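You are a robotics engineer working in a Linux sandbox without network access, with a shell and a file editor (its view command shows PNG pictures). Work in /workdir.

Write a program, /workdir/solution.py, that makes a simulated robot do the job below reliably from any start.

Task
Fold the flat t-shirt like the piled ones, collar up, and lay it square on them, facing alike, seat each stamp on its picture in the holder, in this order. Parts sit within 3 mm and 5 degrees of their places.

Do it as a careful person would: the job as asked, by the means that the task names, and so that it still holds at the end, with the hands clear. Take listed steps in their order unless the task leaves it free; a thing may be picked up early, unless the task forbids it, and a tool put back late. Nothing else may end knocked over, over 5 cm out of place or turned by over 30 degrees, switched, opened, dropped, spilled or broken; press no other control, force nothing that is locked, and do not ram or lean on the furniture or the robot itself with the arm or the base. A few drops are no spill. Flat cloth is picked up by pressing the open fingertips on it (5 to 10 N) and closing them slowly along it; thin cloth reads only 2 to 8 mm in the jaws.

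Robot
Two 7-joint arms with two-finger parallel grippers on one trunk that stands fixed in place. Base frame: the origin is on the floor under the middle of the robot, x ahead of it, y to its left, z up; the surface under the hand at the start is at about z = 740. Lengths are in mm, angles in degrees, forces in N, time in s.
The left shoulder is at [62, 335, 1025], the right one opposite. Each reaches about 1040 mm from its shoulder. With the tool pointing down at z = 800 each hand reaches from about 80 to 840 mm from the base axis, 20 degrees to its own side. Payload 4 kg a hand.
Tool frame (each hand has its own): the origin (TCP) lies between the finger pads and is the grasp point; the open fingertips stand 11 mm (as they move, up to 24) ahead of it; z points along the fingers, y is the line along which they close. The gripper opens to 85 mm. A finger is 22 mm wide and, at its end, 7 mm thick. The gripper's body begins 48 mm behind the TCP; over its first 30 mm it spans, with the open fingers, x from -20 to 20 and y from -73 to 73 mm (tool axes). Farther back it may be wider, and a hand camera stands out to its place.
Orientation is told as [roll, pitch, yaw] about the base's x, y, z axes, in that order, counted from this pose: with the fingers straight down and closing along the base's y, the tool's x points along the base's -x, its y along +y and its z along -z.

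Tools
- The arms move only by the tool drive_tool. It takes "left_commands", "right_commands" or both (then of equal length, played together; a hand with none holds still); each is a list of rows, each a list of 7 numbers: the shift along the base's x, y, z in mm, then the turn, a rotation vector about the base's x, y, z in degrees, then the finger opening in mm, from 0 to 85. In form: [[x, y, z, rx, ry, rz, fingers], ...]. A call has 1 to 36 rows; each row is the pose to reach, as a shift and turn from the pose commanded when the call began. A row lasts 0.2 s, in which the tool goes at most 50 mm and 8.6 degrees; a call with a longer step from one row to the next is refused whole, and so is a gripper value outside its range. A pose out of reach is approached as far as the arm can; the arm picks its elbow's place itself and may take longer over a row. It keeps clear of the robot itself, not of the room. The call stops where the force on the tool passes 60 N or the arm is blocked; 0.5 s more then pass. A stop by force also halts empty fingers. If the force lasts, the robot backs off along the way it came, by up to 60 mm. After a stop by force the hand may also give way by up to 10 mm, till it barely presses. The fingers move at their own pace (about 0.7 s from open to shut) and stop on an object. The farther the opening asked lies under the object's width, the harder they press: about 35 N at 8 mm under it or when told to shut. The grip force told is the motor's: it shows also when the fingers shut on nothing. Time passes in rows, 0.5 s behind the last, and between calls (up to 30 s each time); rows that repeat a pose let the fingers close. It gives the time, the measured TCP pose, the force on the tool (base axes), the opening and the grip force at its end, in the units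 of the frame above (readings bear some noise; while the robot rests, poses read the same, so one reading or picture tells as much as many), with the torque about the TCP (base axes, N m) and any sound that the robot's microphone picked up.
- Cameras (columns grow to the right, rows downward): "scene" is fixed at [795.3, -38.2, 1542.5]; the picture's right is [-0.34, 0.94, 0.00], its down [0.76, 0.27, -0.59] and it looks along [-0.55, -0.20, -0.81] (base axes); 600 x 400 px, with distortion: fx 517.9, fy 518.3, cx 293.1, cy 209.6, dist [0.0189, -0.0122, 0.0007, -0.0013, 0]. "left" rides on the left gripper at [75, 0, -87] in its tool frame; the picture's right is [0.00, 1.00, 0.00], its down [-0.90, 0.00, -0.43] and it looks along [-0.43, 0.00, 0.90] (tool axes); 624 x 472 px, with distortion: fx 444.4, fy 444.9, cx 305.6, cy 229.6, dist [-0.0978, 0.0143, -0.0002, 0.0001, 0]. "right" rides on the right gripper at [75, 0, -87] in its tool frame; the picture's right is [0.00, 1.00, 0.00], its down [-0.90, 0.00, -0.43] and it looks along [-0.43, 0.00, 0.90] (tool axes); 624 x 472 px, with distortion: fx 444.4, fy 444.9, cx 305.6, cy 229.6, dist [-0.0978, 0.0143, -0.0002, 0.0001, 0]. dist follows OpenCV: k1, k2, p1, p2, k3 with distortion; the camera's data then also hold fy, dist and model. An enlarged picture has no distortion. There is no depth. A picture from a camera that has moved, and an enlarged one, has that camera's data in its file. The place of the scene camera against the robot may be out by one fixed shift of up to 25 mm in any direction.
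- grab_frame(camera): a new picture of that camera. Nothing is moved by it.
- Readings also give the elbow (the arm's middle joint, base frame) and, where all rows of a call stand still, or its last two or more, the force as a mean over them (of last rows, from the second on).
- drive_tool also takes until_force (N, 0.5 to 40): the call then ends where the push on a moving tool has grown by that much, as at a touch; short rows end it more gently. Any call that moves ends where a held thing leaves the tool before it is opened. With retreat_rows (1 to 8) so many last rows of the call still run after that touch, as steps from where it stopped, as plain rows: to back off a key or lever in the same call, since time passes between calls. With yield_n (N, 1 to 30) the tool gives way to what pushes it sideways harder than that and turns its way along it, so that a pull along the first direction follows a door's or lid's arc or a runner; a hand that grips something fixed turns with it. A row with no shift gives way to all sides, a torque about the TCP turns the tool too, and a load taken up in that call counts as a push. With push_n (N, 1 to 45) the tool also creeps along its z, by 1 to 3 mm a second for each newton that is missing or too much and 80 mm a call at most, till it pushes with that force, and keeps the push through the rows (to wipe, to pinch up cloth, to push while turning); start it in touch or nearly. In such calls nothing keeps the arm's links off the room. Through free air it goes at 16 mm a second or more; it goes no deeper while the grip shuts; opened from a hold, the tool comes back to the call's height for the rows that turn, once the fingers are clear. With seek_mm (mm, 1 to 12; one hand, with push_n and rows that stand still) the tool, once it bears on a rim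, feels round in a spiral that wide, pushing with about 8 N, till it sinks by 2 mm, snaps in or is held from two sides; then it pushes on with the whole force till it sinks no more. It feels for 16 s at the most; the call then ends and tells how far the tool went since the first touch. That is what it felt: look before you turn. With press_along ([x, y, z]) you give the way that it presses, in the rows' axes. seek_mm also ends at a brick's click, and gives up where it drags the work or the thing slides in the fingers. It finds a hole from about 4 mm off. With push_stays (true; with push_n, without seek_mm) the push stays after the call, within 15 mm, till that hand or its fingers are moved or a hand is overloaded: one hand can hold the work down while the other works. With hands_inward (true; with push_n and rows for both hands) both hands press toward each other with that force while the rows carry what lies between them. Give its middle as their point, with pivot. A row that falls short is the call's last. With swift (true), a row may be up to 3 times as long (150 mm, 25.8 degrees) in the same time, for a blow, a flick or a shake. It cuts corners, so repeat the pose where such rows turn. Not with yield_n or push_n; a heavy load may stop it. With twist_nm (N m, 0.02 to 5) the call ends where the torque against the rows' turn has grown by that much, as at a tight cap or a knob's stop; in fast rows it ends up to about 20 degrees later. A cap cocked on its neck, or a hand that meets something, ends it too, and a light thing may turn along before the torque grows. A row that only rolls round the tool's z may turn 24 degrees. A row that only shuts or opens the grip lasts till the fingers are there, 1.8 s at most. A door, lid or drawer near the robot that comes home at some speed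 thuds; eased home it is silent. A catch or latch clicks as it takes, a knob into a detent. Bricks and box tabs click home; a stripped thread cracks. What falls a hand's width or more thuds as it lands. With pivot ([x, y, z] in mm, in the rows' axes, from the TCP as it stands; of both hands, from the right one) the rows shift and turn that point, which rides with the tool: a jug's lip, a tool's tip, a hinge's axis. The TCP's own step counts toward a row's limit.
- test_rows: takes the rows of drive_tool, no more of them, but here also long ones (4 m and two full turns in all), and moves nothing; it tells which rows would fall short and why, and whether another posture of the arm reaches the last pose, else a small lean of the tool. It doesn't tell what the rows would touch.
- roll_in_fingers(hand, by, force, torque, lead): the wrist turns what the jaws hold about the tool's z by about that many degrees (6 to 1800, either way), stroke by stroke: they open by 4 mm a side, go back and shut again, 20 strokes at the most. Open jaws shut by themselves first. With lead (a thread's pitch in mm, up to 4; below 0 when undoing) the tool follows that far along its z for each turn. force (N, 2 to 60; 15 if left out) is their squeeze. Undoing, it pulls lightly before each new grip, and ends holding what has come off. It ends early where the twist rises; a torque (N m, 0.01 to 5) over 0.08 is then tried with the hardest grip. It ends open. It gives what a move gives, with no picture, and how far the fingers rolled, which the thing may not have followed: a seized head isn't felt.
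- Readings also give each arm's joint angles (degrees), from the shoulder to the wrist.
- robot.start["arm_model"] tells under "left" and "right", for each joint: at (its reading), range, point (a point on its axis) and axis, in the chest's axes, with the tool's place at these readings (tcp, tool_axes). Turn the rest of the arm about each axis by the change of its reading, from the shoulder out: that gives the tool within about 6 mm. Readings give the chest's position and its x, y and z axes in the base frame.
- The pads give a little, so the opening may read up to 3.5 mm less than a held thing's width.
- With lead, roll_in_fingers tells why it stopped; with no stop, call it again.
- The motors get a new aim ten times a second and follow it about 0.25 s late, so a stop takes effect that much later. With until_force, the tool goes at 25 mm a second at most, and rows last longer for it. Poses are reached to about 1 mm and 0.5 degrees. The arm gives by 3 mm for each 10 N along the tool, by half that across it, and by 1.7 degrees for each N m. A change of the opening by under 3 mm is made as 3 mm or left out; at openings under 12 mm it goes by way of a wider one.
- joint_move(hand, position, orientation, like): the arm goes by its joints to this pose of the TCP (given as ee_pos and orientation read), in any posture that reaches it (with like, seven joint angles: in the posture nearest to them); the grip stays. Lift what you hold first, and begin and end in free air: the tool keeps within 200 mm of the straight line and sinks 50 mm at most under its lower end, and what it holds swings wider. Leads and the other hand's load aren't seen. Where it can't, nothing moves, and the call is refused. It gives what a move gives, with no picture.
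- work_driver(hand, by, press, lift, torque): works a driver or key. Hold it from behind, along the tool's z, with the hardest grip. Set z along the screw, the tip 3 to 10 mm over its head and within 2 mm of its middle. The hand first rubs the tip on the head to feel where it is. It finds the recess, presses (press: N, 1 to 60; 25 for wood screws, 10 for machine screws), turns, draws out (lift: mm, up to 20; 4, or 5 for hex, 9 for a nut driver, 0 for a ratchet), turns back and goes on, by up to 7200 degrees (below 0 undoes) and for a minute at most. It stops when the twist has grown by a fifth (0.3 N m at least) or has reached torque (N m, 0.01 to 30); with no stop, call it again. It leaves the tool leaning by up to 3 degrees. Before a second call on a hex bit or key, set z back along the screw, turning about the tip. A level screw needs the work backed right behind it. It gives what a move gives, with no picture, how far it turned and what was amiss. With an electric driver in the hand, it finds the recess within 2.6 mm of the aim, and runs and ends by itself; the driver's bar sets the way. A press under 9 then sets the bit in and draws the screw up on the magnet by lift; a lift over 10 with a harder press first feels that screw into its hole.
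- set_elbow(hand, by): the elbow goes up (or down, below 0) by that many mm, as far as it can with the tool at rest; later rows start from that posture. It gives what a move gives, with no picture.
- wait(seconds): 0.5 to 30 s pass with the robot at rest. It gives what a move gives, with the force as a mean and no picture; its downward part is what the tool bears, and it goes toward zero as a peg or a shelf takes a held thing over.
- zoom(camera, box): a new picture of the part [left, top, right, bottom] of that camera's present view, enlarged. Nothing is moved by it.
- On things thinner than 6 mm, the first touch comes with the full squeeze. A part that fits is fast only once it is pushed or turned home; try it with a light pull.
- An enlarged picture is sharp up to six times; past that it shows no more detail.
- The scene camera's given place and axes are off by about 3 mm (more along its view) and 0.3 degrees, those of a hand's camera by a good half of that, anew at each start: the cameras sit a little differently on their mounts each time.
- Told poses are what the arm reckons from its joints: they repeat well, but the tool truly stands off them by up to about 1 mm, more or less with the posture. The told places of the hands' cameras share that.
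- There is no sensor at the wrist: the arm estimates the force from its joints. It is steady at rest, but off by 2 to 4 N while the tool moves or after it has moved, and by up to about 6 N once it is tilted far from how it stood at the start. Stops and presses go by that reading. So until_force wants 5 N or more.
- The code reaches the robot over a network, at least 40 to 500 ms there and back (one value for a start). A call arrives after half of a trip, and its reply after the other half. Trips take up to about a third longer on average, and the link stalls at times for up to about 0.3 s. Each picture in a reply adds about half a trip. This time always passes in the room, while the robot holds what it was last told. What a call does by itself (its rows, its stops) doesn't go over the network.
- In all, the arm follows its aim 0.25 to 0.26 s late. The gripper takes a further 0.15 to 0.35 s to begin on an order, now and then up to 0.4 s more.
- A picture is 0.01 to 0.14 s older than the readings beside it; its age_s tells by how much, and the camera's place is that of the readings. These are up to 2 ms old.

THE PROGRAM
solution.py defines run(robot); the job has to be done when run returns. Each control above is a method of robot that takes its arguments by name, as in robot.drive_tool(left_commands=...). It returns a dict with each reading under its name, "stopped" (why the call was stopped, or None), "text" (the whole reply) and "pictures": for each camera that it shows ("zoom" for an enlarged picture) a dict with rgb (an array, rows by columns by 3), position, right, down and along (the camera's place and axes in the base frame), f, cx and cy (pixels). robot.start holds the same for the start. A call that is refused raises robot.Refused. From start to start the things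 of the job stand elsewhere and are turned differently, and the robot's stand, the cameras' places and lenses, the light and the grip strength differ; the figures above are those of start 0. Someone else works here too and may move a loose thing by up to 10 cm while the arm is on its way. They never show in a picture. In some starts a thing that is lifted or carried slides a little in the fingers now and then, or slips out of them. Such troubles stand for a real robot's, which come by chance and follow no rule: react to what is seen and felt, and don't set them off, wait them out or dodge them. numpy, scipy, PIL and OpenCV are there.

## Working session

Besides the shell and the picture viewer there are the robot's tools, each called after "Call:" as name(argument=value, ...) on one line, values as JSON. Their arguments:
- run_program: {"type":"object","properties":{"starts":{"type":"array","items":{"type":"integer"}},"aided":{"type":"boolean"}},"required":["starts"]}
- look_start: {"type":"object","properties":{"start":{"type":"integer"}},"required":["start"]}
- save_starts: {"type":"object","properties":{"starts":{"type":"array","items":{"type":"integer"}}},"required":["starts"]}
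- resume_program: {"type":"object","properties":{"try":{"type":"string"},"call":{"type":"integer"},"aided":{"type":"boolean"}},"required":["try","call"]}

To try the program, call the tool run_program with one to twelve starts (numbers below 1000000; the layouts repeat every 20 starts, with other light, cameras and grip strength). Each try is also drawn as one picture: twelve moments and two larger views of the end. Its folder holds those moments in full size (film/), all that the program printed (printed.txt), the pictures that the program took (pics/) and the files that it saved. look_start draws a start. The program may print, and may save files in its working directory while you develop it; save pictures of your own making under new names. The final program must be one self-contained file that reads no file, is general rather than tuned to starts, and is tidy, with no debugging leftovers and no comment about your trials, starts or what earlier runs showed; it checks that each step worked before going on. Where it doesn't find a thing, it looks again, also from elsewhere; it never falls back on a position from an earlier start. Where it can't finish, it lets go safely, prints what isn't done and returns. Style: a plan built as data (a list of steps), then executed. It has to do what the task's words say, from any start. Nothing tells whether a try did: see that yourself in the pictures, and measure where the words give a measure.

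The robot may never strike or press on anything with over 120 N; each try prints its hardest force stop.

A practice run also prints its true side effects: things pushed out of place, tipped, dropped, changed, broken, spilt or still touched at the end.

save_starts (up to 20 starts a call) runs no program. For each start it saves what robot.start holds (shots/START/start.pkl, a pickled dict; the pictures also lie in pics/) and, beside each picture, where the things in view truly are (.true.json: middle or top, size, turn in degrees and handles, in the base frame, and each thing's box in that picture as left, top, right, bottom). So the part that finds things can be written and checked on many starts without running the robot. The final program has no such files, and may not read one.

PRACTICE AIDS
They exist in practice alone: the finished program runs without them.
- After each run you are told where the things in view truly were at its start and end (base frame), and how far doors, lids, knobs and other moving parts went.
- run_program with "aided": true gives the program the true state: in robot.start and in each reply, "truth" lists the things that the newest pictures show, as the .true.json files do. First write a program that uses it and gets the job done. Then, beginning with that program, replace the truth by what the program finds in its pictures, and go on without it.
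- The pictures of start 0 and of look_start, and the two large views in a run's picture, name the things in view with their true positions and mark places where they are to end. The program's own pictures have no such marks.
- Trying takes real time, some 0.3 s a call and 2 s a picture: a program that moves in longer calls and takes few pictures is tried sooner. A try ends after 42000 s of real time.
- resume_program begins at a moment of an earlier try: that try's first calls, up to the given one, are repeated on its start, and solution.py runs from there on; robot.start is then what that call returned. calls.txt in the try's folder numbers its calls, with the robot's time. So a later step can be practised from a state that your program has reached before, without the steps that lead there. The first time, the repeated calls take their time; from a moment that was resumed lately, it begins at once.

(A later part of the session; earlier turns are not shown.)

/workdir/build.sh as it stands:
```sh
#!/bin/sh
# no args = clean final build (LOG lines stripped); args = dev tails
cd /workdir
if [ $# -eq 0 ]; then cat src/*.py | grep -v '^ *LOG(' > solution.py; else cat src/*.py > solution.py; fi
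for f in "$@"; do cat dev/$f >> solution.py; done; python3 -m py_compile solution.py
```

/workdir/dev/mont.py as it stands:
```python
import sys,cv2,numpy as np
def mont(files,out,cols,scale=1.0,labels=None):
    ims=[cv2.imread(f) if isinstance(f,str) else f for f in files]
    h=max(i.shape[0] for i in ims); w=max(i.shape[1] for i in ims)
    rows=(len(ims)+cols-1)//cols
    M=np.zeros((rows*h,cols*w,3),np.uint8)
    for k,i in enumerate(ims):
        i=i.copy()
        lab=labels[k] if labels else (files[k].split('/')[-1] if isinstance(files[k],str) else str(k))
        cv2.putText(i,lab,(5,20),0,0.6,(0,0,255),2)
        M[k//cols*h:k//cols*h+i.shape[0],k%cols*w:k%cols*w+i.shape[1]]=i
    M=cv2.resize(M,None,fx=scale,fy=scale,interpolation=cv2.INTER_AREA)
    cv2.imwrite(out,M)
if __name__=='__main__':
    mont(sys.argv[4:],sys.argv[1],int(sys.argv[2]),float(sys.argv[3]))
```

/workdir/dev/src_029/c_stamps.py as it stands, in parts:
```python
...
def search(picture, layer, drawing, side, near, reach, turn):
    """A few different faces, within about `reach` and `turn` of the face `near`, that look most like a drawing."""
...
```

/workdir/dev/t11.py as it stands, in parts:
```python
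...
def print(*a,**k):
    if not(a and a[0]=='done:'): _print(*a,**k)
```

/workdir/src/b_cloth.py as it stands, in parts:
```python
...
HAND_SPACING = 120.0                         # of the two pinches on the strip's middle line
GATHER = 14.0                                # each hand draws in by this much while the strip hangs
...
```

View /workdir/dev/m.jpg

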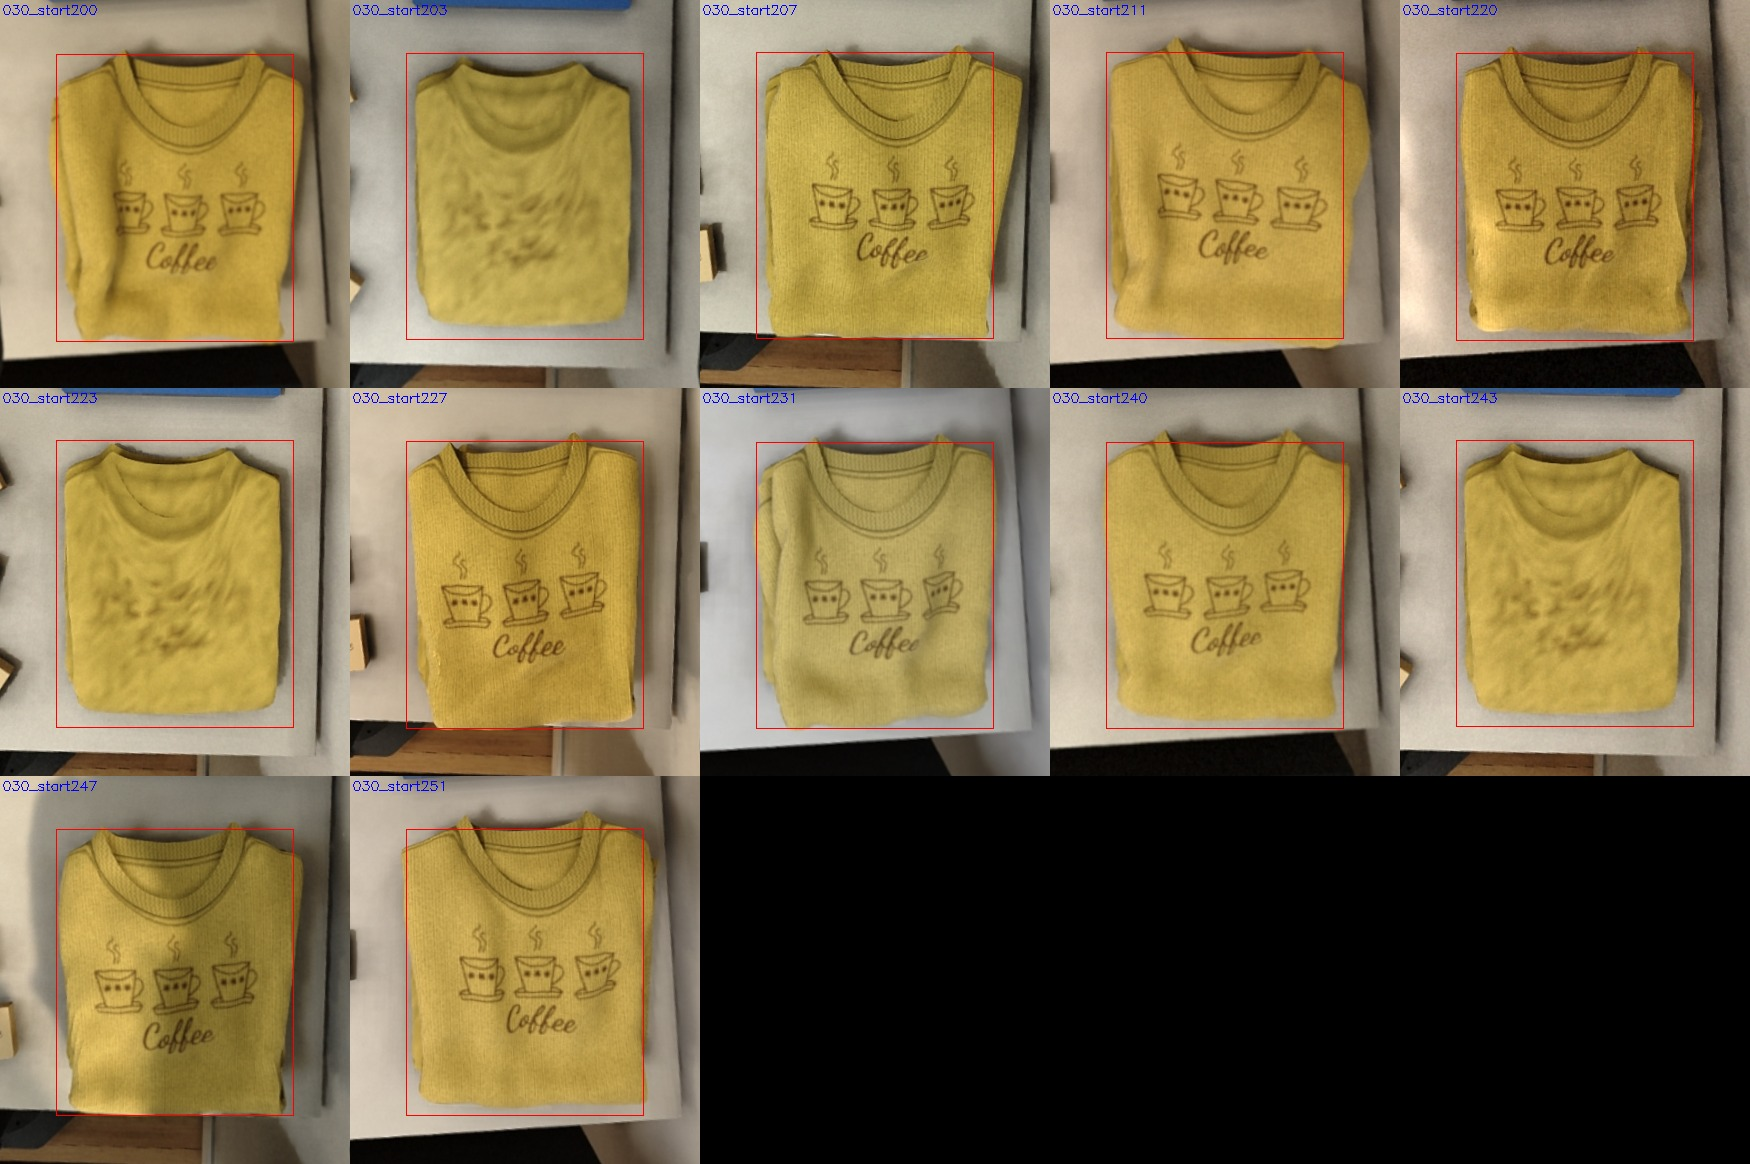

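```bash
cd /workdir; grep -n "WRIST\|SHOULDER" src/c_stamps.py | head; for d in runs/02[012]_*/; do s=${d##*start}; s=${s%/}; l=$(grep "^shirt:" $d/dbg.txt 2>/dev/null | tail -1); echo "$((s%20)) $l"; done | sort -n | awk '{print $1,$5,$8,$9}' | tr '\n' ';'; echo; grep "#pinch\|#fold_on" runs/030_start247/dbg.txt | tail -14 | cut -c1-200
```

```text
278:SHOULDER = np.array([62.0, -335.0])
279:WRIST = 310.0          # the wrist lies this far behind the TCP
280:WRIST_ROOM = 280.0     # nearer to the shoulder than this, it makes the elbow swing out to the wall
281:WRIST_REACH = 715.0    # and it gets no farther than this
332:        wrist = np.linalg.norm((pose.place - WRIST * pose.axes[:, 2])[:2] - SHOULDER)
337:        return (30 * max(7 - gap, 0) + 3 * max(WRIST_ROOM - wrist, wrist - WRIST_REACH, 0) + 400 * slope ** 2
0 176 464, 147,;0 173 467, 141,;0 182 466, 138,;0 184 464, 145,;1 174 470, 117,;2 180 476, 77,;3   ;3   ;3   ;3   ;4 175 497, 151,;4 173 492, 143,;4 180 496, 152,;4 191 489, 156,;5 181 486, 79,;7 181 519, 135,;8 183 467, 76,;8 175 484, 81,;8 182 477, 86,;8 185 482, 81,;9 188 482, 75,;11 178 473, 28,;12   ;12   ;12   ;12   ;13 178 512, 142,;15 180 464, 86,;16 179 525, 148,;17   ;17   ;17   ;17   ;17 186 536, 122,;17 178 535, 126,;17 181 539, 126,;
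  #pinch t60 w317 l 686 74 780 F -0 -0 2 op 42.0 E 354 190 1292 j7 -48 | r 308 59 774 F 0 1 1 op 42.0 E 161 -81 1348 j7 -39 
  #pinch t62 w324 l 683 74 750 F 1 -0 1 op 42.0 E 365 186 1276 j7 -51 | r 308 59 746 F -0 2 2 op 42.0 E 172 -67 1334 j7 -38 
  #pinch t70 w437 l 688 74 746 F 1 -1 8 op 4.5 E 368 187 1273 j7 -50 | r 309 60 742 F 0 1 7 op 4.9 E 173 -65 1332 j7 -38 
  #pinch_mi t93 w591 l 507 291 1020 F 2 -1 0 op 60.5 E 220 348 1413 j7 -65 | r 446 -73 1016 F 0 -0 1 op 60.5 E 159 -131 1382 j7 -112 
  #pinch t95 w593 l 506 169 779 F 3 4 1 op 80.5 E 340 325 1339 j7 -53 | r 507 96 776 F -2 -5 2 op 80.5 E 251 -2 1206 j7 -123 
  #pinch t97 w601 l 508 171 750 F 4 8 -2 op 80.5 E 357 329 1323 j7 -49 | r 507 96 747 F -3 -8 4 op 80.5 E 256 4 1190 j7 -123 
  #pinch t108 w809 l 508 169 749 F 3 7 4 op 7.7 E 359 331 1321 j7 -49 | r 509 96 746 F -3 -9 9 op 7.7 E 256 3 1191 j7 -123 
  #fold_ont t111 w861 l 505 168 1012 F 3 8 -1 op 7.3 E 131 331 1440 j7 -60 | r 505 95 1009 F -2 -7 -1 op 7.3 E 152 -39 1314 j7 -131 
  #fold_ont t115 w917 l 543 -307 1015 F 0 7 -2 op 7.3 E 198 82 1336 j7 -132 | r 544 -381 1012 F 2 -3 -0 op 7.3 E 111 -278 1439 j7 -88 
  #fold_ont t118 w968 l 402 -311 866 F 1 6 -0 op 7.3 E 231 76 1313 j7 -130 | r 405 -385 864 F -0 -8 1 op 7.3 E 184 -240 1417 j7 -76 
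  #fold_ont t120 w1008 l 321 -314 807 F 4 8 0 op 7.3 E 281 75 1276 j7 -127 | r 322 -387 804 F 1 -8 2 op 7.3 E 261 -212 1375 j7 -70 
  #fold_ont t121 w1035 l 321 -314 807 F 3 8 0 op 25.9 E 281 75 1276 j7 -127 | r 321 -386 804 F -0 -8 2 op 25.9 E 262 -213 1375 j7 -69 
  #fold_ont t122 w1052 l 312 -314 844 F 5 6 -3 op 25.9 E 264 81 1296 j7 -131 | r 315 -388 842 F -4 -8 1 op 26.2 E 225 -222 1396 j7 -72 
  #fold_ont t124 w1056 l 363 -314 975 F 3 5 -2 op 25.9 E 228 104 1337 j7 -139 | r 366 -386 974 F -2 -6 1 op 26.2 E 130 -272 1436 j7 -81 
```

```bash
cd /workdir && python3 dev/mont.py dev/m.jpg 4 0.7 $(for s in 200 220 240 247; do ls runs/030_start$s/pics/*_zoom.png; done) 2>&1 | tail -2; ls runs/030_start240/pics/*_zoom.png
```

```text
runs/030_start240/pics/063_zoom.png
runs/030_start240/pics/066_zoom.png
runs/030_start240/pics/078_zoom.png
```

View /workdir/dev/m.jpg

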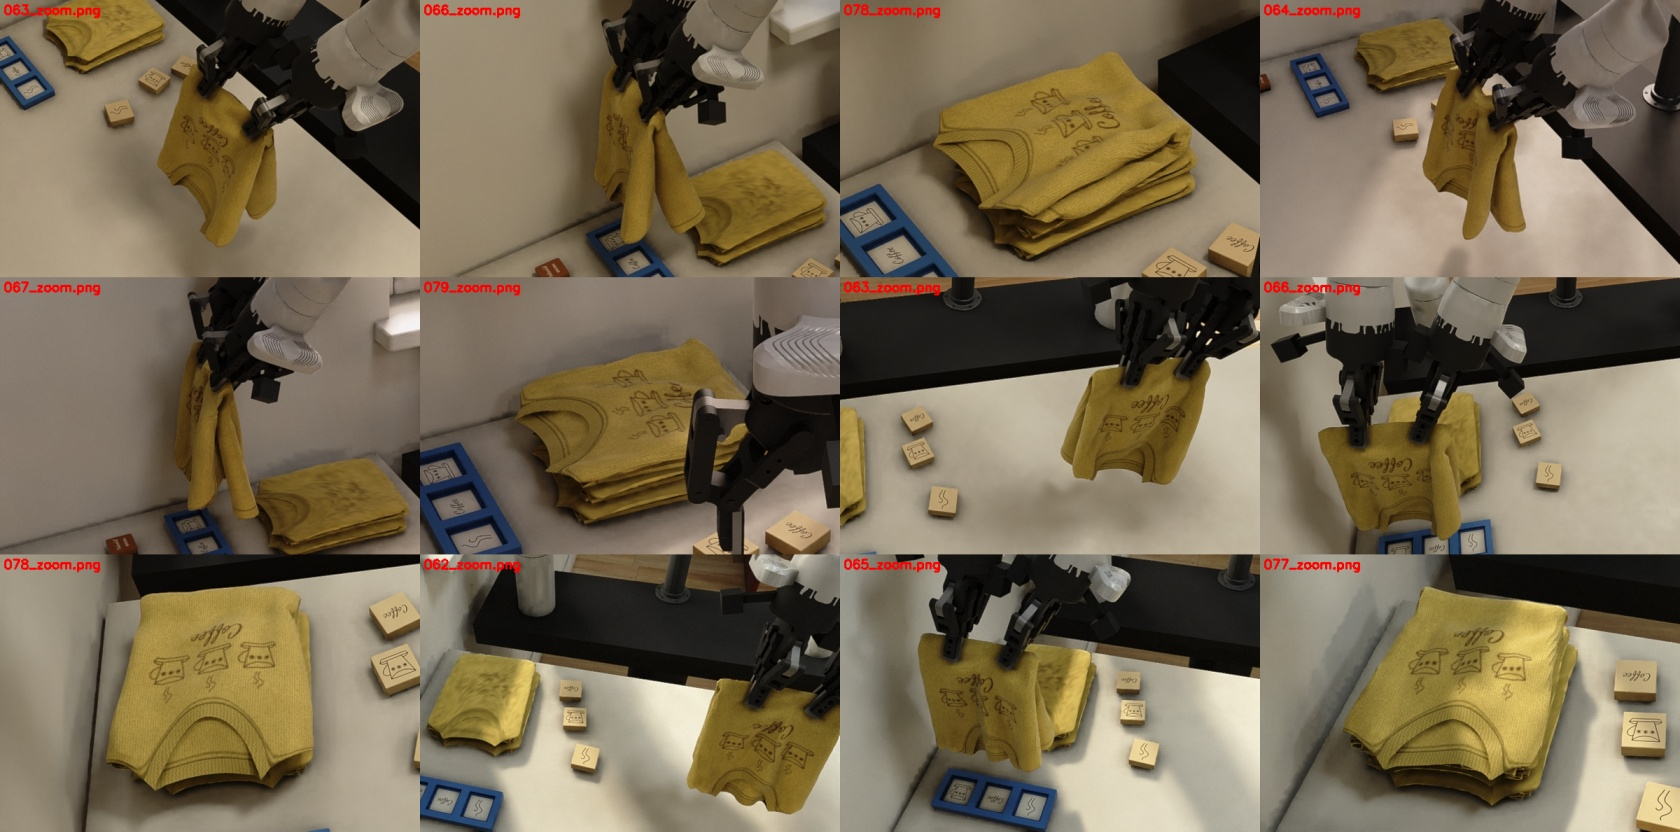

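```bash
cd /workdir && cat > dev/hf.py <<'E'
"""hand spacing and sideways forces during the middle pinch and carry"""
import sys,glob,re
for d in sorted(glob.glob(f'runs/{sys.argv[1]}_*'),key=lambda d:int(d.split('start')[1])):
    L=open(d+'/dbg.txt').read().split('\n'); v=[l for l in L if l.startswith('variant')][0].split()[-1]
    i=max([k for k,l in enumerate(L) if '#pinch_mi' in l] or [len(L)]); out=[]
    for l in L[i+1:]:
        m=re.search(r'#(pinch|fold_ont) .* l (\S+) (\S+) (\S+) F (\S+) (\S+) (\S+) op (\S+) .* r (\S+) (\S+) (\S+) F (\S+) (\S+) (\S+) op (\S+)',l)
        if m:
            g=[float(x) for x in m.groups()[1:]]
            out.append('%.0f:%+.0f/%+.0f'%(((g[0]-g[7])**2+(g[1]-g[8])**2)**.5,g[4],g[11]))
            if m.group(1)=='fold_ont' and g[6]<15: op=(g[6],g[13])
    print(d[-3:],v,' '.join(out),op if len(out)>4 else '')
E
python3 dev/hf.py 030; python3 - <<'E'
from PIL import Image
a=Image.open('/workdir/runs/030_start240/pics/066_zoom.png'); b=Image.open('/workdir/runs/030_start247/pics/065_zoom.png')
o=Image.new('RGB',(a.width*2*1,a.height)); o.paste(a,(0,0)); o.paste(b,(a.width,0)); o=o.resize((int(o.width*1.4),int(o.height*1.4)),Image.LANCZOS)
import numpy as np
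x=np.asarray(o).astype(float)/255; Image.fromarray((x**0.55*255).astype('uint8')).save('/workdir/dev/m.jpg',quality=90)
E
```

```text
200 K 86:-1/+0 86:-0/+1 83:-0/-0 86:+0/+1 82:-0/-0 84:+1/+0 84:+0/+0 84:+0/+0 83:-0/-0 84:-0/-0 (6.5, 7.5)
203 K 129:+1/-1 
207 K 85:-0/+2 87:+0/+0 84:-2/+2 86:+1/+0 84:+0/+0 84:-0/-0 84:-2/+0 84:-2/+1 84:-0/+2 86:-1/+1 (7.3, 7.3)
211 K 86:+1/+2 85:+0/+1 83:+2/+2 84:+2/+2 81:+5/+0 82:+5/-0 82:+6/-2 82:+5/-2 82:+9/-4 83:+6/-4 (7.6, 7.6)
220 L 90:-2/-0 90:-0/-1 86:-2/-1 78:-0/-0 75:-2/+0 80:-1/+0 86:-2/+1 86:-1/+0 85:-1/-0 85:-2/+0 (7.6, 8.1)
223 L 106:-1/-0 
227 L 89:+0/-1 91:-1/-1 87:-2/+2 80:-1/-2 78:-2/-0 81:-2/-2 87:-2/+1 87:-3/+1 88:-2/+0 88:-1/-2 (8.0, 8.0)
231 L 90:+1/-1 90:+1/+0 87:+1/+0 80:+1/+2 75:+2/+1 83:-0/+2 87:+0/+2 87:+1/+1 87:+0/-0 87:+0/+0 (7.1, 7.7)
240 M 74:+4/-2 73:+8/-7 72:+8/-8 71:+9/-9 73:+8/-7 71:+8/-8 71:+10/-7 72:+9/-6 72:+10/-7 71:+10/-9 (7.2, 7.2)
243 M 84:+1/-0 
247 M 73:+4/-5 75:+8/-8 73:+7/-9 73:+8/-7 74:+7/-3 74:+6/-8 73:+8/-8 72:+8/-8 74:+6/-8 72:+5/-6 (7.3, 7.3)
251 M 74:+5/-6 74:+9/-9 73:+10/-9 72:+10/-10 73:+10/-10 72:+9/-11 73:+6/-10 72:+7/-10 73:+7/-8 71:+6/-6 (7.3, 7.3)
```

View /workdir/dev/m.jpg

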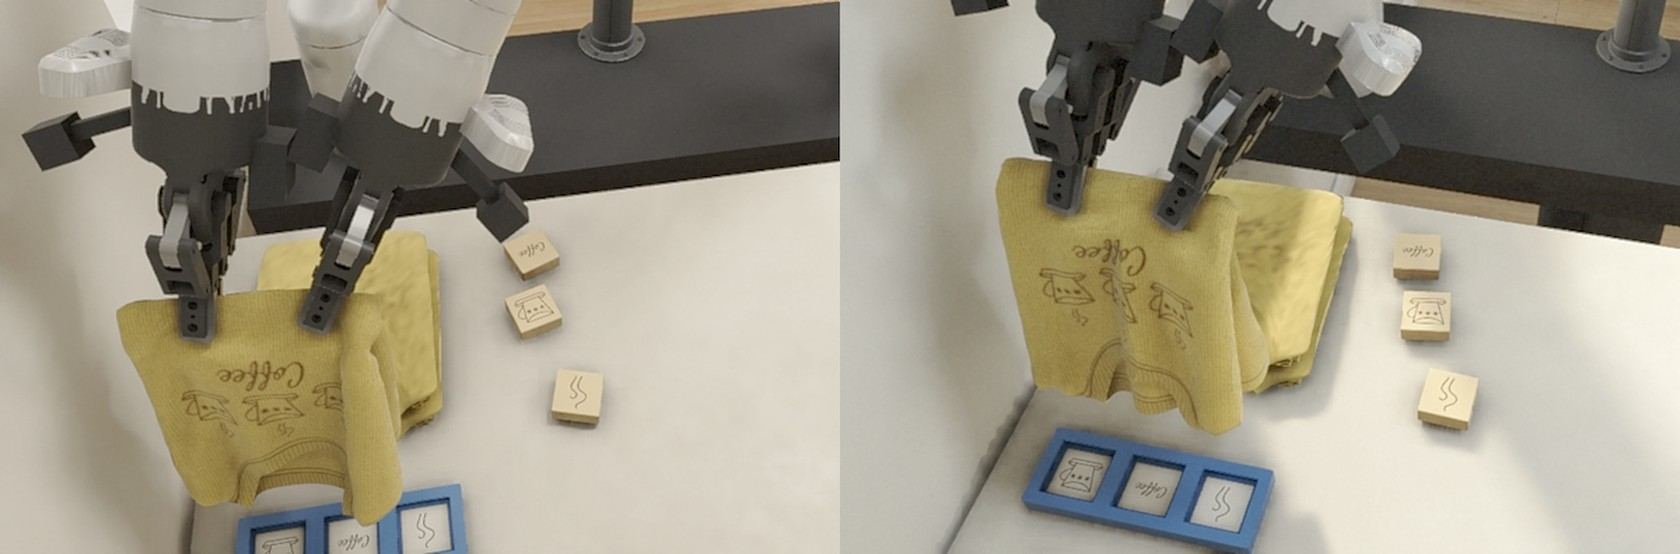

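```bash
cd /workdir; cat > dev/v.py <<'E'

KINDS=dict(N=dict(yaw=90,lean=(24,35,4,10),HAND_SPACING=88.,GATHER=6.),
           O=dict(yaw=90,lean=(22,34,4,9),HAND_SPACING=96.,GATHER=10.),
           P=dict(yaw=90,lean=(22,31,4,9),HAND_SPACING=90.,GATHER=5.))
VARIANTS={203:'N',206:'N',12:'N',204:'N',223:'O',6:'O',32:'O',4:'O',243:'P',10:'P',52:'P',24:'P'}
E
./build.sh dbg.py v.py t11.py
```

```text
(no output)
```

Call:
run_program(starts=[203,206,12,204,223,6,32,4,243,10,52,24], aided=true)

```text
start 203: the program ran to its end; ended at 132 s after 60 calls; force stops 0; side effects: none; picture: runs/031_start203/film.png
truly, at the start (base frame, mm): stamped yellow t-shirt middle [618.0, 115.0, 742.0], its own corners (two of the hem, then the upper outer ends) [[382.0, 276.0, 742.0], [391.0, -57.0, 742.0], [739.0, -134.0, 742.0], [726.0, 370.0, 743.0]], the middle of its top edge [821.0, 120.0, 742.0], 100% lying open; wooden coffee stamp middle [372.0, -184.0, 749.0], turned -123.0 degrees; wooden cup stamp middle [460.0, -173.0, 749.0], turned -107.0 degrees; wooden steam stamp middle [550.0, -175.0, 749.0], turned -62.0 degrees; folded yellow t-shirt middle [465.0, -355.0, 771.0], turned -89.0 degrees; folded yellow t-shirt middle [475.0, -351.0, 750.0], turned -91.0 degrees; blue stamp holder middle [660.0, -350.0, 747.0], turned -90.0 degrees; brown ink cube middle [770.0, -400.0, 749.0], turned -90.0 degrees
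truly, at the end (base frame, mm): stamped yellow t-shirt middle [453.0, -357.0, 794.0], its own corners (two of the hem, then the upper outer ends) [[556.0, -290.0, 787.0], [569.0, -417.0, 786.0], [498.0, -305.0, 800.0], [493.0, -368.0, 787.0]], the middle of its top edge [563.0, -368.0, 788.0], 28% lying open; wooden coffee stamp middle [372.0, -184.0, 749.0], turned -123.0 degrees; wooden cup stamp middle [460.0, -173.0, 749.0], turned -107.0 degrees; wooden steam stamp middle [550.0, -175.0, 749.0], turned -62.0 degrees; folded yellow t-shirt middle [463.0, -355.0, 771.0], turned -89.0 degrees; folded yellow t-shirt middle [473.0, -351.0, 750.0], turned -92.0 degrees; blue stamp holder middle [660.0, -350.0, 747.0], turned -90.0 degrees
laid shirt: edges within 19 mm and size within 29 mm of the pile's, collar 9 mm off its middle
not done: the shirt is not quite square on the pile

start 206: the program ran to its end; ended at 145 s after 60 calls; force stops 0; side effects: none; picture: runs/031_start206/film.png
truly, at the start (base frame, mm): stamped yellow t-shirt middle [591.0, 140.0, 742.0], its own corners (two of the hem, then the upper outer ends) [[370.0, 320.0, 742.0], [350.0, -13.0, 742.0], [691.0, -119.0, 743.0], [720.0, 385.0, 743.0]], the middle of its top edge [794.0, 128.0, 742.0], 100% lying open; wooden coffee stamp middle [366.0, -187.0, 749.0], turned -71.0 degrees; wooden cup stamp middle [435.0, -152.0, 749.0], turned -93.0 degrees; wooden steam stamp middle [546.0, -167.0, 749.0], turned -73.0 degrees; folded yellow t-shirt middle [457.0, -348.0, 771.0], turned -89.0 degrees; folded yellow t-shirt middle [467.0, -344.0, 750.0], turned -92.0 degrees; blue stamp holder middle [660.0, -350.0, 747.0], turned -90.0 degrees; brown ink cube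 middle [770.0, -400.0, 749.0], turned -90.0 degrees
truly, at the end (base frame, mm): stamped yellow t-shirt middle [454.0, -341.0, 795.0], its own corners (two of the hem, then the upper outer ends) [[548.0, -271.0, 785.0], [569.0, -404.0, 787.0], [477.0, -296.0, 793.0], [484.0, -354.0, 786.0]], the middle of its top edge [568.0, -337.0, 783.0], 27% lying open; wooden coffee stamp middle [366.0, -187.0, 749.0], turned -71.0 degrees; wooden cup stamp middle [435.0, -152.0, 749.0], turned -93.0 degrees; wooden steam stamp middle [546.0, -167.0, 749.0], turned -73.0 degrees; folded yellow t-shirt middle [457.0, -348.0, 771.0], turned -89.0 degrees; folded yellow t-shirt middle [467.0, -344.0, 750.0], turned -92.0 degrees; blue stamp holder middle [660.0, -350.0, 747.0], turned -90.0 degrees; brown ink cube middle [770.0, -400.0, 749.0], turned -90.0 degrees
laid shirt: edges within 12 mm and size within 18 mm of the pile's, collar 1 mm off its middle

start 12: the program ran to its end; ended at 133 s after 60 calls; force stops 0; side effects: none; picture: runs/031_start12/film.png
truly, at the start (base frame, mm): stamped yellow t-shirt middle [512.0, 135.0, 742.0], its own corners (two of the hem, then the upper outer ends) [[293.0, 317.0, 742.0], [270.0, -15.0, 742.0], [609.0, -125.0, 743.0], [644.0, 378.0, 743.0]], the middle of its top edge [714.0, 121.0, 742.0], 100% lying open; wooden coffee stamp middle [267.0, -190.0, 749.0], turned -83.0 degrees; wooden cup stamp middle [365.0, -167.0, 749.0], turned -82.0 degrees; wooden steam stamp middle [444.0, -188.0, 749.0], turned -104.0 degrees; folded yellow t-shirt middle [363.0, -362.0, 771.0], turned -90.0 degrees; blue stamp holder middle [560.0, -350.0, 747.0], turned -90.0 degrees; folded yellow t-shirt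 middle [373.0, -359.0, 750.0], turned -93.0 degrees; brown ink cube middle [670.0, -400.0, 749.0], turned -90.0 degrees
truly, at the end (base frame, mm): stamped yellow t-shirt middle [359.0, -368.0, 797.0], its own corners (two of the hem, then the upper outer ends) [[451.0, -314.0, 786.0], [464.0, -410.0, 787.0], [415.0, -327.0, 808.0], [410.0, -379.0, 792.0]], the middle of its top edge [471.0, -388.0, 783.0], 28% lying open; wooden coffee stamp middle [267.0, -190.0, 749.0], turned -83.0 degrees; wooden cup stamp middle [365.0, -167.0, 749.0], turned -82.0 degrees; wooden steam stamp middle [444.0, -188.0, 749.0], turned -104.0 degrees; folded yellow t-shirt middle [363.0, -362.0, 771.0], turned -90.0 degrees; folded yellow t-shirt middle [373.0, -359.0, 750.0], turned -93.0 degrees; blue stamp holder middle [560.0, -350.0, 747.0], turned -90.0 degrees; brown ink cube middle [670.0, -400.0, 749.0], turned -90.0 degrees
laid shirt: edges within 22 mm and size within 25 mm of the pile's, collar 16 mm off its middle
not done: the shirt is not quite square on the pile

start 204: the program ran to its end; ended at 146 s after 60 calls; force stops 0; side effects: none; picture: runs/031_start204/film.png
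truly, at the start (base frame, mm): stamped yellow t-shirt middle [490.0, 140.0, 742.0], its own corners (two of the hem, then the upper outer ends) [[258.0, 306.0, 742.0], [259.0, -27.0, 742.0], [606.0, -112.0, 743.0], [604.0, 393.0, 743.0]], the middle of its top edge [693.0, 141.0, 742.0], 100% lying open; wooden coffee stamp middle [259.0, -128.0, 749.0], turned -92.0 degrees; wooden cup stamp middle [373.0, -185.0, 749.0], turned -91.0 degrees; wooden steam stamp middle [453.0, -160.0, 749.0], turned -83.0 degrees; blue stamp holder middle [560.0, -350.0, 747.0], turned -90.0 degrees; folded yellow t-shirt middle [359.0, -355.0, 771.0], turned -84.0 degrees; folded yellow t-shirt middle [371.0, -347.0, 750.0], turned -87.0 degrees; brown ink cube middle [670.0, -400.0, 749.0], turned -90.0 degrees
truly, at the end (base frame, mm): stamped yellow t-shirt middle [352.0, -362.0, 795.0], its own corners (two of the hem, then the upper outer ends) [[449.0, -322.0, 787.0], [463.0, -395.0, 785.0], [393.0, -302.0, 802.0], [404.0, -388.0, 792.0]], the middle of its top edge [463.0, -355.0, 784.0], 26% lying open; wooden coffee stamp middle [259.0, -128.0, 749.0], turned -92.0 degrees; wooden cup stamp middle [373.0, -185.0, 749.0], turned -91.0 degrees; wooden steam stamp middle [453.0, -160.0, 749.0], turned -83.0 degrees; folded yellow t-shirt middle [359.0, -355.0, 771.0], turned -84.0 degrees; folded yellow t-shirt middle [371.0, -347.0, 750.0], turned -87.0 degrees; blue stamp holder middle [560.0, -350.0, 747.0], turned -90.0 degrees; brown ink cube middle [670.0, -400.0, 749.0], turned -90.0 degrees
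laid shirt: edges within 14 mm and size within 11 mm of the pile's, collar 4 mm off its middle

start 223: the program ran to its end; ended at 153 s after 60 calls; force stops 0; side effects: none; picture: runs/031_start223/film.png
truly, at the start (base frame, mm): stamped yellow t-shirt middle [618.0, 115.0, 742.0], its own corners (two of the hem, then the upper outer ends) [[382.0, 276.0, 742.0], [391.0, -57.0, 742.0], [739.0, -134.0, 742.0], [726.0, 370.0, 743.0]], the middle of its top edge [821.0, 120.0, 742.0], 100% lying open; wooden coffee stamp middle [372.0, -184.0, 749.0], turned -123.0 degrees; wooden cup stamp middle [460.0, -173.0, 749.0], turned -107.0 degrees; wooden steam stamp middle [550.0, -175.0, 749.0], turned -62.0 degrees; folded yellow t-shirt middle [465.0, -355.0, 771.0], turned -89.0 degrees; folded yellow t-shirt middle [475.0, -351.0, 750.0], turned -91.0 degrees; blue stamp holder middle [660.0, -350.0, 747.0], turned -90.0 degrees
truly, at the end (base frame, mm): stamped yellow t-shirt middle [460.0, -355.0, 797.0], its own corners (two of the hem, then the upper outer ends) [[566.0, -327.0, 792.0], [575.0, -409.0, 788.0], [509.0, -341.0, 812.0], [496.0, -354.0, 788.0]], the middle of its top edge [570.0, -351.0, 788.0], 25% lying open; wooden coffee stamp middle [372.0, -184.0, 749.0], turned -123.0 degrees; wooden cup stamp middle [460.0, -173.0, 749.0], turned -107.0 degrees; wooden steam stamp middle [550.0, -175.0, 749.0], turned -62.0 degrees; folded yellow t-shirt middle [465.0, -355.0, 771.0], turned -89.0 degrees; folded yellow t-shirt middle [475.0, -351.0, 750.0], turned -91.0 degrees; blue stamp holder middle [660.0, -350.0, 747.0], turned -90.0 degrees; brown ink cube middle [770.0, -400.0, 749.0], turned -90.0 degrees
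laid shirt: edges within 4 mm and size within 6 mm of the pile's, collar 1 mm off its middle

start 6: the program ran to its end; ended at 136 s after 60 calls; force stops 0; side effects: none; picture: runs/031_start6/film.png
truly, at the start (base frame, mm): stamped yellow t-shirt middle [591.0, 140.0, 742.0], its own corners (two of the hem, then the upper outer ends) [[370.0, 320.0, 742.0], [350.0, -13.0, 742.0], [691.0, -119.0, 743.0], [720.0, 385.0, 743.0]], the middle of its top edge [794.0, 128.0, 742.0], 100% lying open; wooden coffee stamp middle [366.0, -186.0, 749.0], turned -71.0 degrees; wooden cup stamp middle [435.0, -152.0, 749.0], turned -93.0 degrees; wooden steam stamp middle [546.0, -167.0, 749.0], turned -73.0 degrees; folded yellow t-shirt middle [458.0, -348.0, 771.0], turned -89.0 degrees; folded yellow t-shirt middle [468.0, -344.0, 750.0], turned -92.0 degrees; blue stamp holder middle [660.0, -350.0, 747.0], turned -90.0 degrees; brown ink cube middle [770.0, -400.0, 749.0], turned -90.0 degrees
truly, at the end (base frame, mm): stamped yellow t-shirt middle [452.0, -349.0, 795.0], its own corners (two of the hem, then the upper outer ends) [[553.0, -329.0, 787.0], [558.0, -406.0, 787.0], [480.0, -279.0, 796.0], [488.0, -386.0, 791.0]], the middle of its top edge [565.0, -338.0, 783.0], 28% lying open; wooden coffee stamp middle [366.0, -186.0, 749.0], turned -71.0 degrees; wooden cup stamp middle [435.0, -152.0, 749.0], turned -93.0 degrees; wooden steam stamp middle [546.0, -167.0, 749.0], turned -73.0 degrees; folded yellow t-shirt middle [458.0, -348.0, 771.0], turned -89.0 degrees; folded yellow t-shirt middle [468.0, -344.0, 750.0], turned -92.0 degrees; blue stamp holder middle [660.0, -350.0, 747.0], turned -90.0 degrees
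laid shirt: edges within 12 mm and size within 18 mm of the pile's, collar 13 mm off its middle

start 32: the program ran to its end; ended at 164 s after 60 calls; force stops 0; side effects: none; picture: runs/031_start32/film.png
truly, at the start (base frame, mm): stamped yellow t-shirt middle [512.0, 135.0, 742.0], its own corners (two of the hem, then the upper outer ends) [[293.0, 317.0, 742.0], [270.0, -15.0, 742.0], [609.0, -125.0, 743.0], [644.0, 378.0, 743.0]], the middle of its top edge [714.0, 120.0, 742.0], 100% lying open; wooden coffee stamp middle [266.0, -190.0, 749.0], turned -83.0 degrees; wooden cup stamp middle [365.0, -167.0, 749.0], turned -83.0 degrees; wooden steam stamp middle [444.0, -188.0, 749.0], turned -105.0 degrees; blue stamp holder middle [560.0, -350.0, 747.0], turned -90.0 degrees; folded yellow t-shirt middle [363.0, -362.0, 771.0], turned -90.0 degrees; folded yellow t-shirt middle [373.0, -359.0, 750.0], turned -93.0 degrees; brown ink cube middle [670.0, -400.0, 749.0], turned -90.0 degrees
truly, at the end (base frame, mm): stamped yellow t-shirt middle [361.0, -366.0, 797.0], its own corners (two of the hem, then the upper outer ends) [[465.0, -311.0, 798.0], [475.0, -398.0, 794.0], [410.0, -327.0, 798.0], [401.0, -315.0, 791.0]], the middle of its top edge [468.0, -383.0, 796.0], 27% lying open; wooden coffee stamp middle [266.0, -190.0, 749.0], turned -83.0 degrees; wooden cup stamp middle [365.0, -167.0, 749.0], turned -83.0 degrees; wooden steam stamp middle [444.0, -188.0, 749.0], turned -105.0 degrees; folded yellow t-shirt middle [363.0, -362.0, 771.0], turned -90.0 degrees; folded yellow t-shirt middle [373.0, -359.0, 750.0], turned -93.0 degrees; blue stamp holder middle [560.0, -350.0, 747.0], turned -90.0 degrees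; brown ink cube middle [670.0, -400.0, 749.0], turned -90.0 degrees
laid shirt: edges within 20 mm and size within 17 mm of the pile's, collar 7 mm off its middle

start 4: the program ran to its end; ended at 152 s after 60 calls; force stops 0; side effects: none; picture: runs/031_start4/film.png
truly, at the start (base frame, mm): stamped yellow t-shirt middle [490.0, 140.0, 742.0], its own corners (two of the hem, then the upper outer ends) [[258.0, 306.0, 742.0], [259.0, -27.0, 742.0], [606.0, -112.0, 743.0], [604.0, 393.0, 743.0]], the middle of its top edge [693.0, 141.0, 742.0], 100% lying open; wooden coffee stamp middle [259.0, -128.0, 749.0], turned -92.0 degrees; wooden cup stamp middle [373.0, -185.0, 749.0], turned -91.0 degrees; wooden steam stamp middle [453.0, -160.0, 749.0], turned -83.0 degrees; folded yellow t-shirt middle [359.0, -355.0, 771.0], turned -84.0 degrees; folded yellow t-shirt middle [371.0, -347.0, 750.0], turned -87.0 degrees; blue stamp holder middle [560.0, -350.0, 747.0], turned -90.0 degrees
truly, at the end (base frame, mm): stamped yellow t-shirt middle [354.0, -354.0, 796.0], its own corners (two of the hem, then the upper outer ends) [[457.0, -315.0, 786.0], [470.0, -383.0, 793.0], [364.0, -292.0, 794.0], [398.0, -416.0, 795.0]], the middle of its top edge [464.0, -331.0, 786.0], 24% lying open; wooden coffee stamp middle [259.0, -128.0, 749.0], turned -92.0 degrees; wooden cup stamp middle [373.0, -185.0, 749.0], turned -91.0 degrees; wooden steam stamp middle [453.0, -160.0, 749.0], turned -83.0 degrees; folded yellow t-shirt middle [359.0, -355.0, 771.0], turned -84.0 degrees; folded yellow t-shirt middle [371.0, -347.0, 750.0], turned -87.0 degrees; blue stamp holder middle [560.0, -350.0, 747.0], turned -90.0 degrees
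laid shirt: edges within 12 mm and size within 15 mm of the pile's, collar 8 mm off its middle

start 243: the program ran to its end; ended at 136 s after 60 calls; force stops 0; side effects: none; picture: runs/031_start243/film.png
truly, at the start (base frame, mm): stamped yellow t-shirt middle [618.0, 115.0, 742.0], its own corners (two of the hem, then the upper outer ends) [[382.0, 276.0, 742.0], [391.0, -57.0, 742.0], [739.0, -134.0, 742.0], [726.0, 371.0, 743.0]], the middle of its top edge [821.0, 121.0, 742.0], 100% lying open; wooden coffee stamp middle [372.0, -184.0, 749.0], turned -123.0 degrees; wooden cup stamp middle [460.0, -173.0, 749.0], turned -106.0 degrees; wooden steam stamp middle [550.0, -175.0, 749.0], turned -62.0 degrees; folded yellow t-shirt middle [465.0, -355.0, 771.0], turned -89.0 degrees; folded yellow t-shirt middle [475.0, -350.0, 750.0], turned -91.0 degrees; blue stamp holder middle [660.0, -350.0, 747.0], turned -90.0 degrees; brown ink cube middle [770.0, -400.0, 749.0], turned -90.0 degrees
truly, at the end (base frame, mm): stamped yellow t-shirt middle [459.0, -357.0, 794.0], its own corners (two of the hem, then the upper outer ends) [[562.0, -319.0, 789.0], [565.0, -415.0, 788.0], [501.0, -299.0, 800.0], [486.0, -398.0, 788.0]], the middle of its top edge [572.0, -345.0, 784.0], 27% lying open; wooden coffee stamp middle [372.0, -184.0, 749.0], turned -123.0 degrees; wooden cup stamp middle [460.0, -173.0, 749.0], turned -106.0 degrees; wooden steam stamp middle [550.0, -175.0, 749.0], turned -62.0 degrees; folded yellow t-shirt middle [465.0, -355.0, 771.0], turned -89.0 degrees; folded yellow t-shirt middle [475.0, -350.0, 750.0], turned -91.0 degrees; blue stamp holder middle [660.0, -350.0, 747.0], turned -90.0 degrees
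laid shirt: edges within 14 mm and size within 13 mm of the pile's, collar 14 mm off its middle

start 10: the program ran to its end; ended at 150 s after 58 calls; force stops 0; side effects: none; picture: runs/031_start10/film.png
truly, at the start (base frame, mm): stamped yellow t-shirt middle [581.0, 70.0, 742.0], its own corners (two of the hem, then the upper outer ends) [[349.0, 237.0, 742.0], [350.0, -96.0, 742.0], [696.0, -182.0, 743.0], [696.0, 323.0, 743.0]], the middle of its top edge [784.0, 70.0, 742.0], 100% lying open; wooden coffee stamp middle [348.0, -139.0, 749.0], turned -85.0 degrees; wooden cup stamp middle [425.0, -146.0, 749.0], turned -100.0 degrees; wooden steam stamp middle [544.0, -186.0, 749.0], turned -110.0 degrees; folded yellow t-shirt middle [447.0, -357.0, 771.0], turned -91.0 degrees; folded yellow t-shirt middle [458.0, -356.0, 750.0], turned -94.0 degrees; blue stamp holder middle [660.0, -350.0, 747.0], turned -90.0 degrees
truly, at the end (base frame, mm): stamped yellow t-shirt middle [443.0, -355.0, 797.0], its own corners (two of the hem, then the upper outer ends) [[545.0, -353.0, 793.0], [550.0, -387.0, 794.0], [471.0, -286.0, 792.0], [476.0, -405.0, 791.0]], the middle of its top edge [555.0, -348.0, 791.0], 25% lying open; wooden coffee stamp middle [348.0, -139.0, 749.0], turned -85.0 degrees; wooden cup stamp middle [425.0, -146.0, 749.0], turned -100.0 degrees; wooden steam stamp middle [544.0, -186.0, 749.0], turned -110.0 degrees; folded yellow t-shirt middle [447.0, -357.0, 771.0], turned -91.0 degrees; folded yellow t-shirt middle [458.0, -356.0, 750.0], turned -94.0 degrees; blue stamp holder middle [660.0, -350.0, 747.0], turned -90.0 degrees; brown ink cube middle [770.0, -400.0, 749.0], turned -90.0 degrees
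laid shirt: edges within 12 mm and size within 10 mm of the pile's, collar 4 mm off its middle

start 52: the program ran to its end; ended at 137 s after 60 calls; force stops 0; side effects: none; picture: runs/031_start52/film.png
truly, at the start (base frame, mm): stamped yellow t-shirt middle [512.0, 135.0, 742.0], its own corners (two of the hem, then the upper outer ends) [[293.0, 317.0, 742.0], [270.0, -15.0, 742.0], [609.0, -125.0, 743.0], [644.0, 378.0, 743.0]], the middle of its top edge [714.0, 121.0, 742.0], 100% lying open; wooden coffee stamp middle [267.0, -190.0, 749.0], turned -83.0 degrees; wooden cup stamp middle [365.0, -167.0, 749.0], turned -82.0 degrees; wooden steam stamp middle [444.0, -188.0, 749.0], turned -104.0 degrees; blue stamp holder middle [560.0, -350.0, 747.0], turned -90.0 degrees; brown ink cube middle [670.0, -400.0, 749.0], turned -90.0 degrees; folded yellow t-shirt middle [363.0, -362.0, 771.0], turned -90.0 degrees; folded yellow t-shirt middle [373.0, -359.0, 750.0], turned -93.0 degrees
truly, at the end (base frame, mm): stamped yellow t-shirt middle [362.0, -359.0, 795.0], its own corners (two of the hem, then the upper outer ends) [[475.0, -337.0, 788.0], [468.0, -408.0, 793.0], [400.0, -298.0, 799.0], [389.0, -378.0, 786.0]], the middle of its top edge [475.0, -349.0, 789.0], 27% lying open; wooden coffee stamp middle [267.0, -190.0, 749.0], turned -83.0 degrees; wooden cup stamp middle [365.0, -167.0, 749.0], turned -82.0 degrees; wooden steam stamp middle [444.0, -188.0, 749.0], turned -104.0 degrees; folded yellow t-shirt middle [363.0, -362.0, 771.0], turned -90.0 degrees; folded yellow t-shirt middle [373.0, -359.0, 750.0], turned -93.0 degrees; blue stamp holder middle [560.0, -350.0, 747.0], turned -90.0 degrees
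laid shirt: edges within 12 mm and size within 13 mm of the pile's, collar 14 mm off its middle

start 24: the program ran to its end; ended at 141 s after 60 calls; force stops 0; side effects: none; picture: runs/031_start24/film.png
truly, at the start (base frame, mm): stamped yellow t-shirt middle [490.0, 140.0, 742.0], its own corners (two of the hem, then the upper outer ends) [[258.0, 306.0, 742.0], [259.0, -27.0, 742.0], [606.0, -112.0, 743.0], [604.0, 393.0, 743.0]], the middle of its top edge [693.0, 141.0, 742.0], 100% lying open; wooden coffee stamp middle [259.0, -128.0, 749.0], turned -92.0 degrees; wooden cup stamp middle [374.0, -185.0, 749.0], turned -91.0 degrees; wooden steam stamp middle [454.0, -160.0, 749.0], turned -83.0 degrees; folded yellow t-shirt middle [359.0, -355.0, 771.0], turned -84.0 degrees; folded yellow t-shirt middle [371.0, -347.0, 750.0], turned -87.0 degrees; blue stamp holder middle [560.0, -350.0, 747.0], turned -90.0 degrees; brown ink cube middle [670.0, -400.0, 749.0], turned -90.0 degrees
truly, at the end (base frame, mm): stamped yellow t-shirt middle [356.0, -358.0, 795.0], its own corners (two of the hem, then the upper outer ends) [[450.0, -305.0, 790.0], [465.0, -395.0, 788.0], [404.0, -314.0, 804.0], [401.0, -383.0, 793.0]], the middle of its top edge [469.0, -356.0, 784.0], 27% lying open; wooden coffee stamp middle [259.0, -128.0, 749.0], turned -92.0 degrees; wooden cup stamp middle [374.0, -185.0, 749.0], turned -91.0 degrees; wooden steam stamp middle [454.0, -160.0, 749.0], turned -83.0 degrees; folded yellow t-shirt middle [359.0, -355.0, 771.0], turned -84.0 degrees; folded yellow t-shirt middle [371.0, -347.0, 750.0], turned -87.0 degrees; blue stamp holder middle [560.0, -350.0, 747.0], turned -90.0 degrees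; brown ink cube middle [670.0, -400.0, 749.0], turned -90.0 degrees
laid shirt: edges within 16 mm and size within 19 mm of the pile's, collar 2 mm off its middle
```

```bash
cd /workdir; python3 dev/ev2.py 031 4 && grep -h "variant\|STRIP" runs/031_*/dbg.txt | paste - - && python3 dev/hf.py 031
```

```text
031_start4 pile 223x182 laid u -4..235 v -85..96 size 239x181 w [161. 168. 170. 180.] ang 2.3
031_start6 pile 227x185 laid u 1..237 v -104..99 size 236x203 w [173. 185. 193. 201.] ang 0.2
031_start10 pile 224x184 laid u 1..236 v -84..95 size 235x179 w [164. 170. 173. 175.] ang 2.4
031_start12 pile 226x185 laid u -5..233 v -115..95 size 238x210 w [179. 196. 198. 209.] ang -0.8
031_start24 pile 225x183 laid u 0..232 v -108..93 size 232x201 w [169. 183. 193. 200.] ang -1.6
031_start32 pile 226x185 laid u -3..228 v -112..90 size 231x202 w [180. 193. 196. 200.] ang -2.7
031_start52 pile 227x185 laid u 2..239 v -102..97 size 237x199 w [171. 178. 185. 196.] ang -1.0
031_start203 pile 226x183 laid u -9..222 v -111..101 size 232x212 w [180. 185. 200. 209.] ang -0.0
031_start204 pile 226x183 laid u -7..229 v -107..88 size 236x195 w [168. 181. 188. 193.] ang -2.4
031_start206 pile 224x183 laid u -1..235 v -97..104 size 236x200 w [161. 170. 188. 197.] ang 2.2
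031_start223 pile 226x185 laid u 0..230 v -97..94 size 230x191 w [173. 176. 184. 184.] ang 0.6
031_start243 pile 226x185 laid u -4..233 v -106..91 size 237x198 w [172. 180. 186. 197.] ang -1.5
variant 10 P	STRIP collar 4 83/-90 80/-88 78/-85
variant 12 N	STRIP collar -12 102/-78 102/-79 99/-81
variant 203 N	STRIP collar -6 95/-85 96/-85 96/-83
variant 204 N	STRIP collar -1 86/-85 83/-82 82/-79
variant 206 N	STRIP collar -4 93/-85 88/-80 85/-78
variant 223 O	STRIP collar 2 88/-90 85/-88 84/-92
variant 24 P	STRIP collar 2 88/-93 88/-91 89/-86
variant 243 P	STRIP collar 10 81/-99 77/-96 81/-89
variant 32 O	STRIP collar -5 102/-86 102/-87 97/-85
variant 4 O	STRIP collar 2 80/-84 78/-82 80/-81
variant 52 P	STRIP collar 6 89/-96 83/-94 81/-87
variant 6 O	STRIP collar 3 93/-98 84/-90 82/-83
rt4 O 96:+1/-0 95:+1/-0 91:-0/+1 75:+1/+1 70:-1/+0 80:+1/-0 91:-1/+0 91:-0/+0 92:-0/+0 90:+1/+2 (6.8, 6.8)
rt6 O 95:+2/+0 95:+2/-0 93:+2/-1 75:+2/-2 72:+1/-2 81:+2/-1 92:-1/+1 93:-0/-0 92:+2/+0 93:+3/-1 (6.8, 7.6)
t10 P 90:+2/+0 90:+0/-0 85:+1/+1 77:-0/-1 74:+2/+2 80:+1/-1 85:+0/+2 85:+2/+0 85:+2/+2 85:+1/-0 (6.8, 7.2)
t12 N 88:+2/-0 89:+2/-1 85:+1/-0 74:+0/-0 73:+2/-0 77:+1/-2 85:-0/-1 85:+1/-1 85:+1/-2 84:+1/-2 (7.3, 7.3)
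t24 P 90:-0/-1 90:+0/-2 85:-1/-0 78:-0/-2 76:-1/-1 79:-0/-1 85:-0/-0 85:-0/-0 85:-1/-0 84:-1/-1 (7.7, 7.0)
t32 O 96:+1/+1 96:+2/+1 92:+2/+2 73:+2/-1 71:+2/-0 83:+2/+0 92:+0/+2 92:+4/+1 92:+1/+0 94:+2/+1 (7.2, 6.4)
t52 P 91:-1/+1 90:-1/+2 86:-1/-0 79:-0/+1 76:-2/+1 82:+2/+1 86:-1/-0 86:-1/-0 87:+0/+0 87:-1/-0 (7.3, 7.3)
203 N 87:-0/+0 89:+1/-1 86:-1/+1 76:+1/-1 73:+0/-1 78:-0/-0 85:+0/-1 85:-0/-1 85:+1/-0 84:-1/-2 (7.2, 7.2)
204 N 87:-2/-1 89:-2/-1 84:-1/+1 73:-1/+0 73:-2/+1 76:-1/+0 84:-3/+0 85:-2/-0 83:-1/-0 84:-2/+0 (8.1, 7.6)
206 N 87:-1/+0 88:-1/-0 84:-0/+1 74:+0/-0 71:-0/+1 78:-1/+0 83:-1/+0 83:-1/+0 83:-1/-1 84:-1/+1 (7.2, 6.7)
223 O 95:-1/-1 96:-1/-0 91:-3/+0 74:-1/-0 71:-1/-1 82:-3/-1 90:-2/+0 90:-1/-0 91:-2/-1 91:-3/+0 (7.2, 6.8)
243 P 89:+0/-0 91:+0/-1 86:+0/-2 79:+0/-2 75:+0/-0 81:+2/-3 87:+1/-1 87:+2/-2 87:+2/-0 87:+2/-2 (7.2, 7.5)
```

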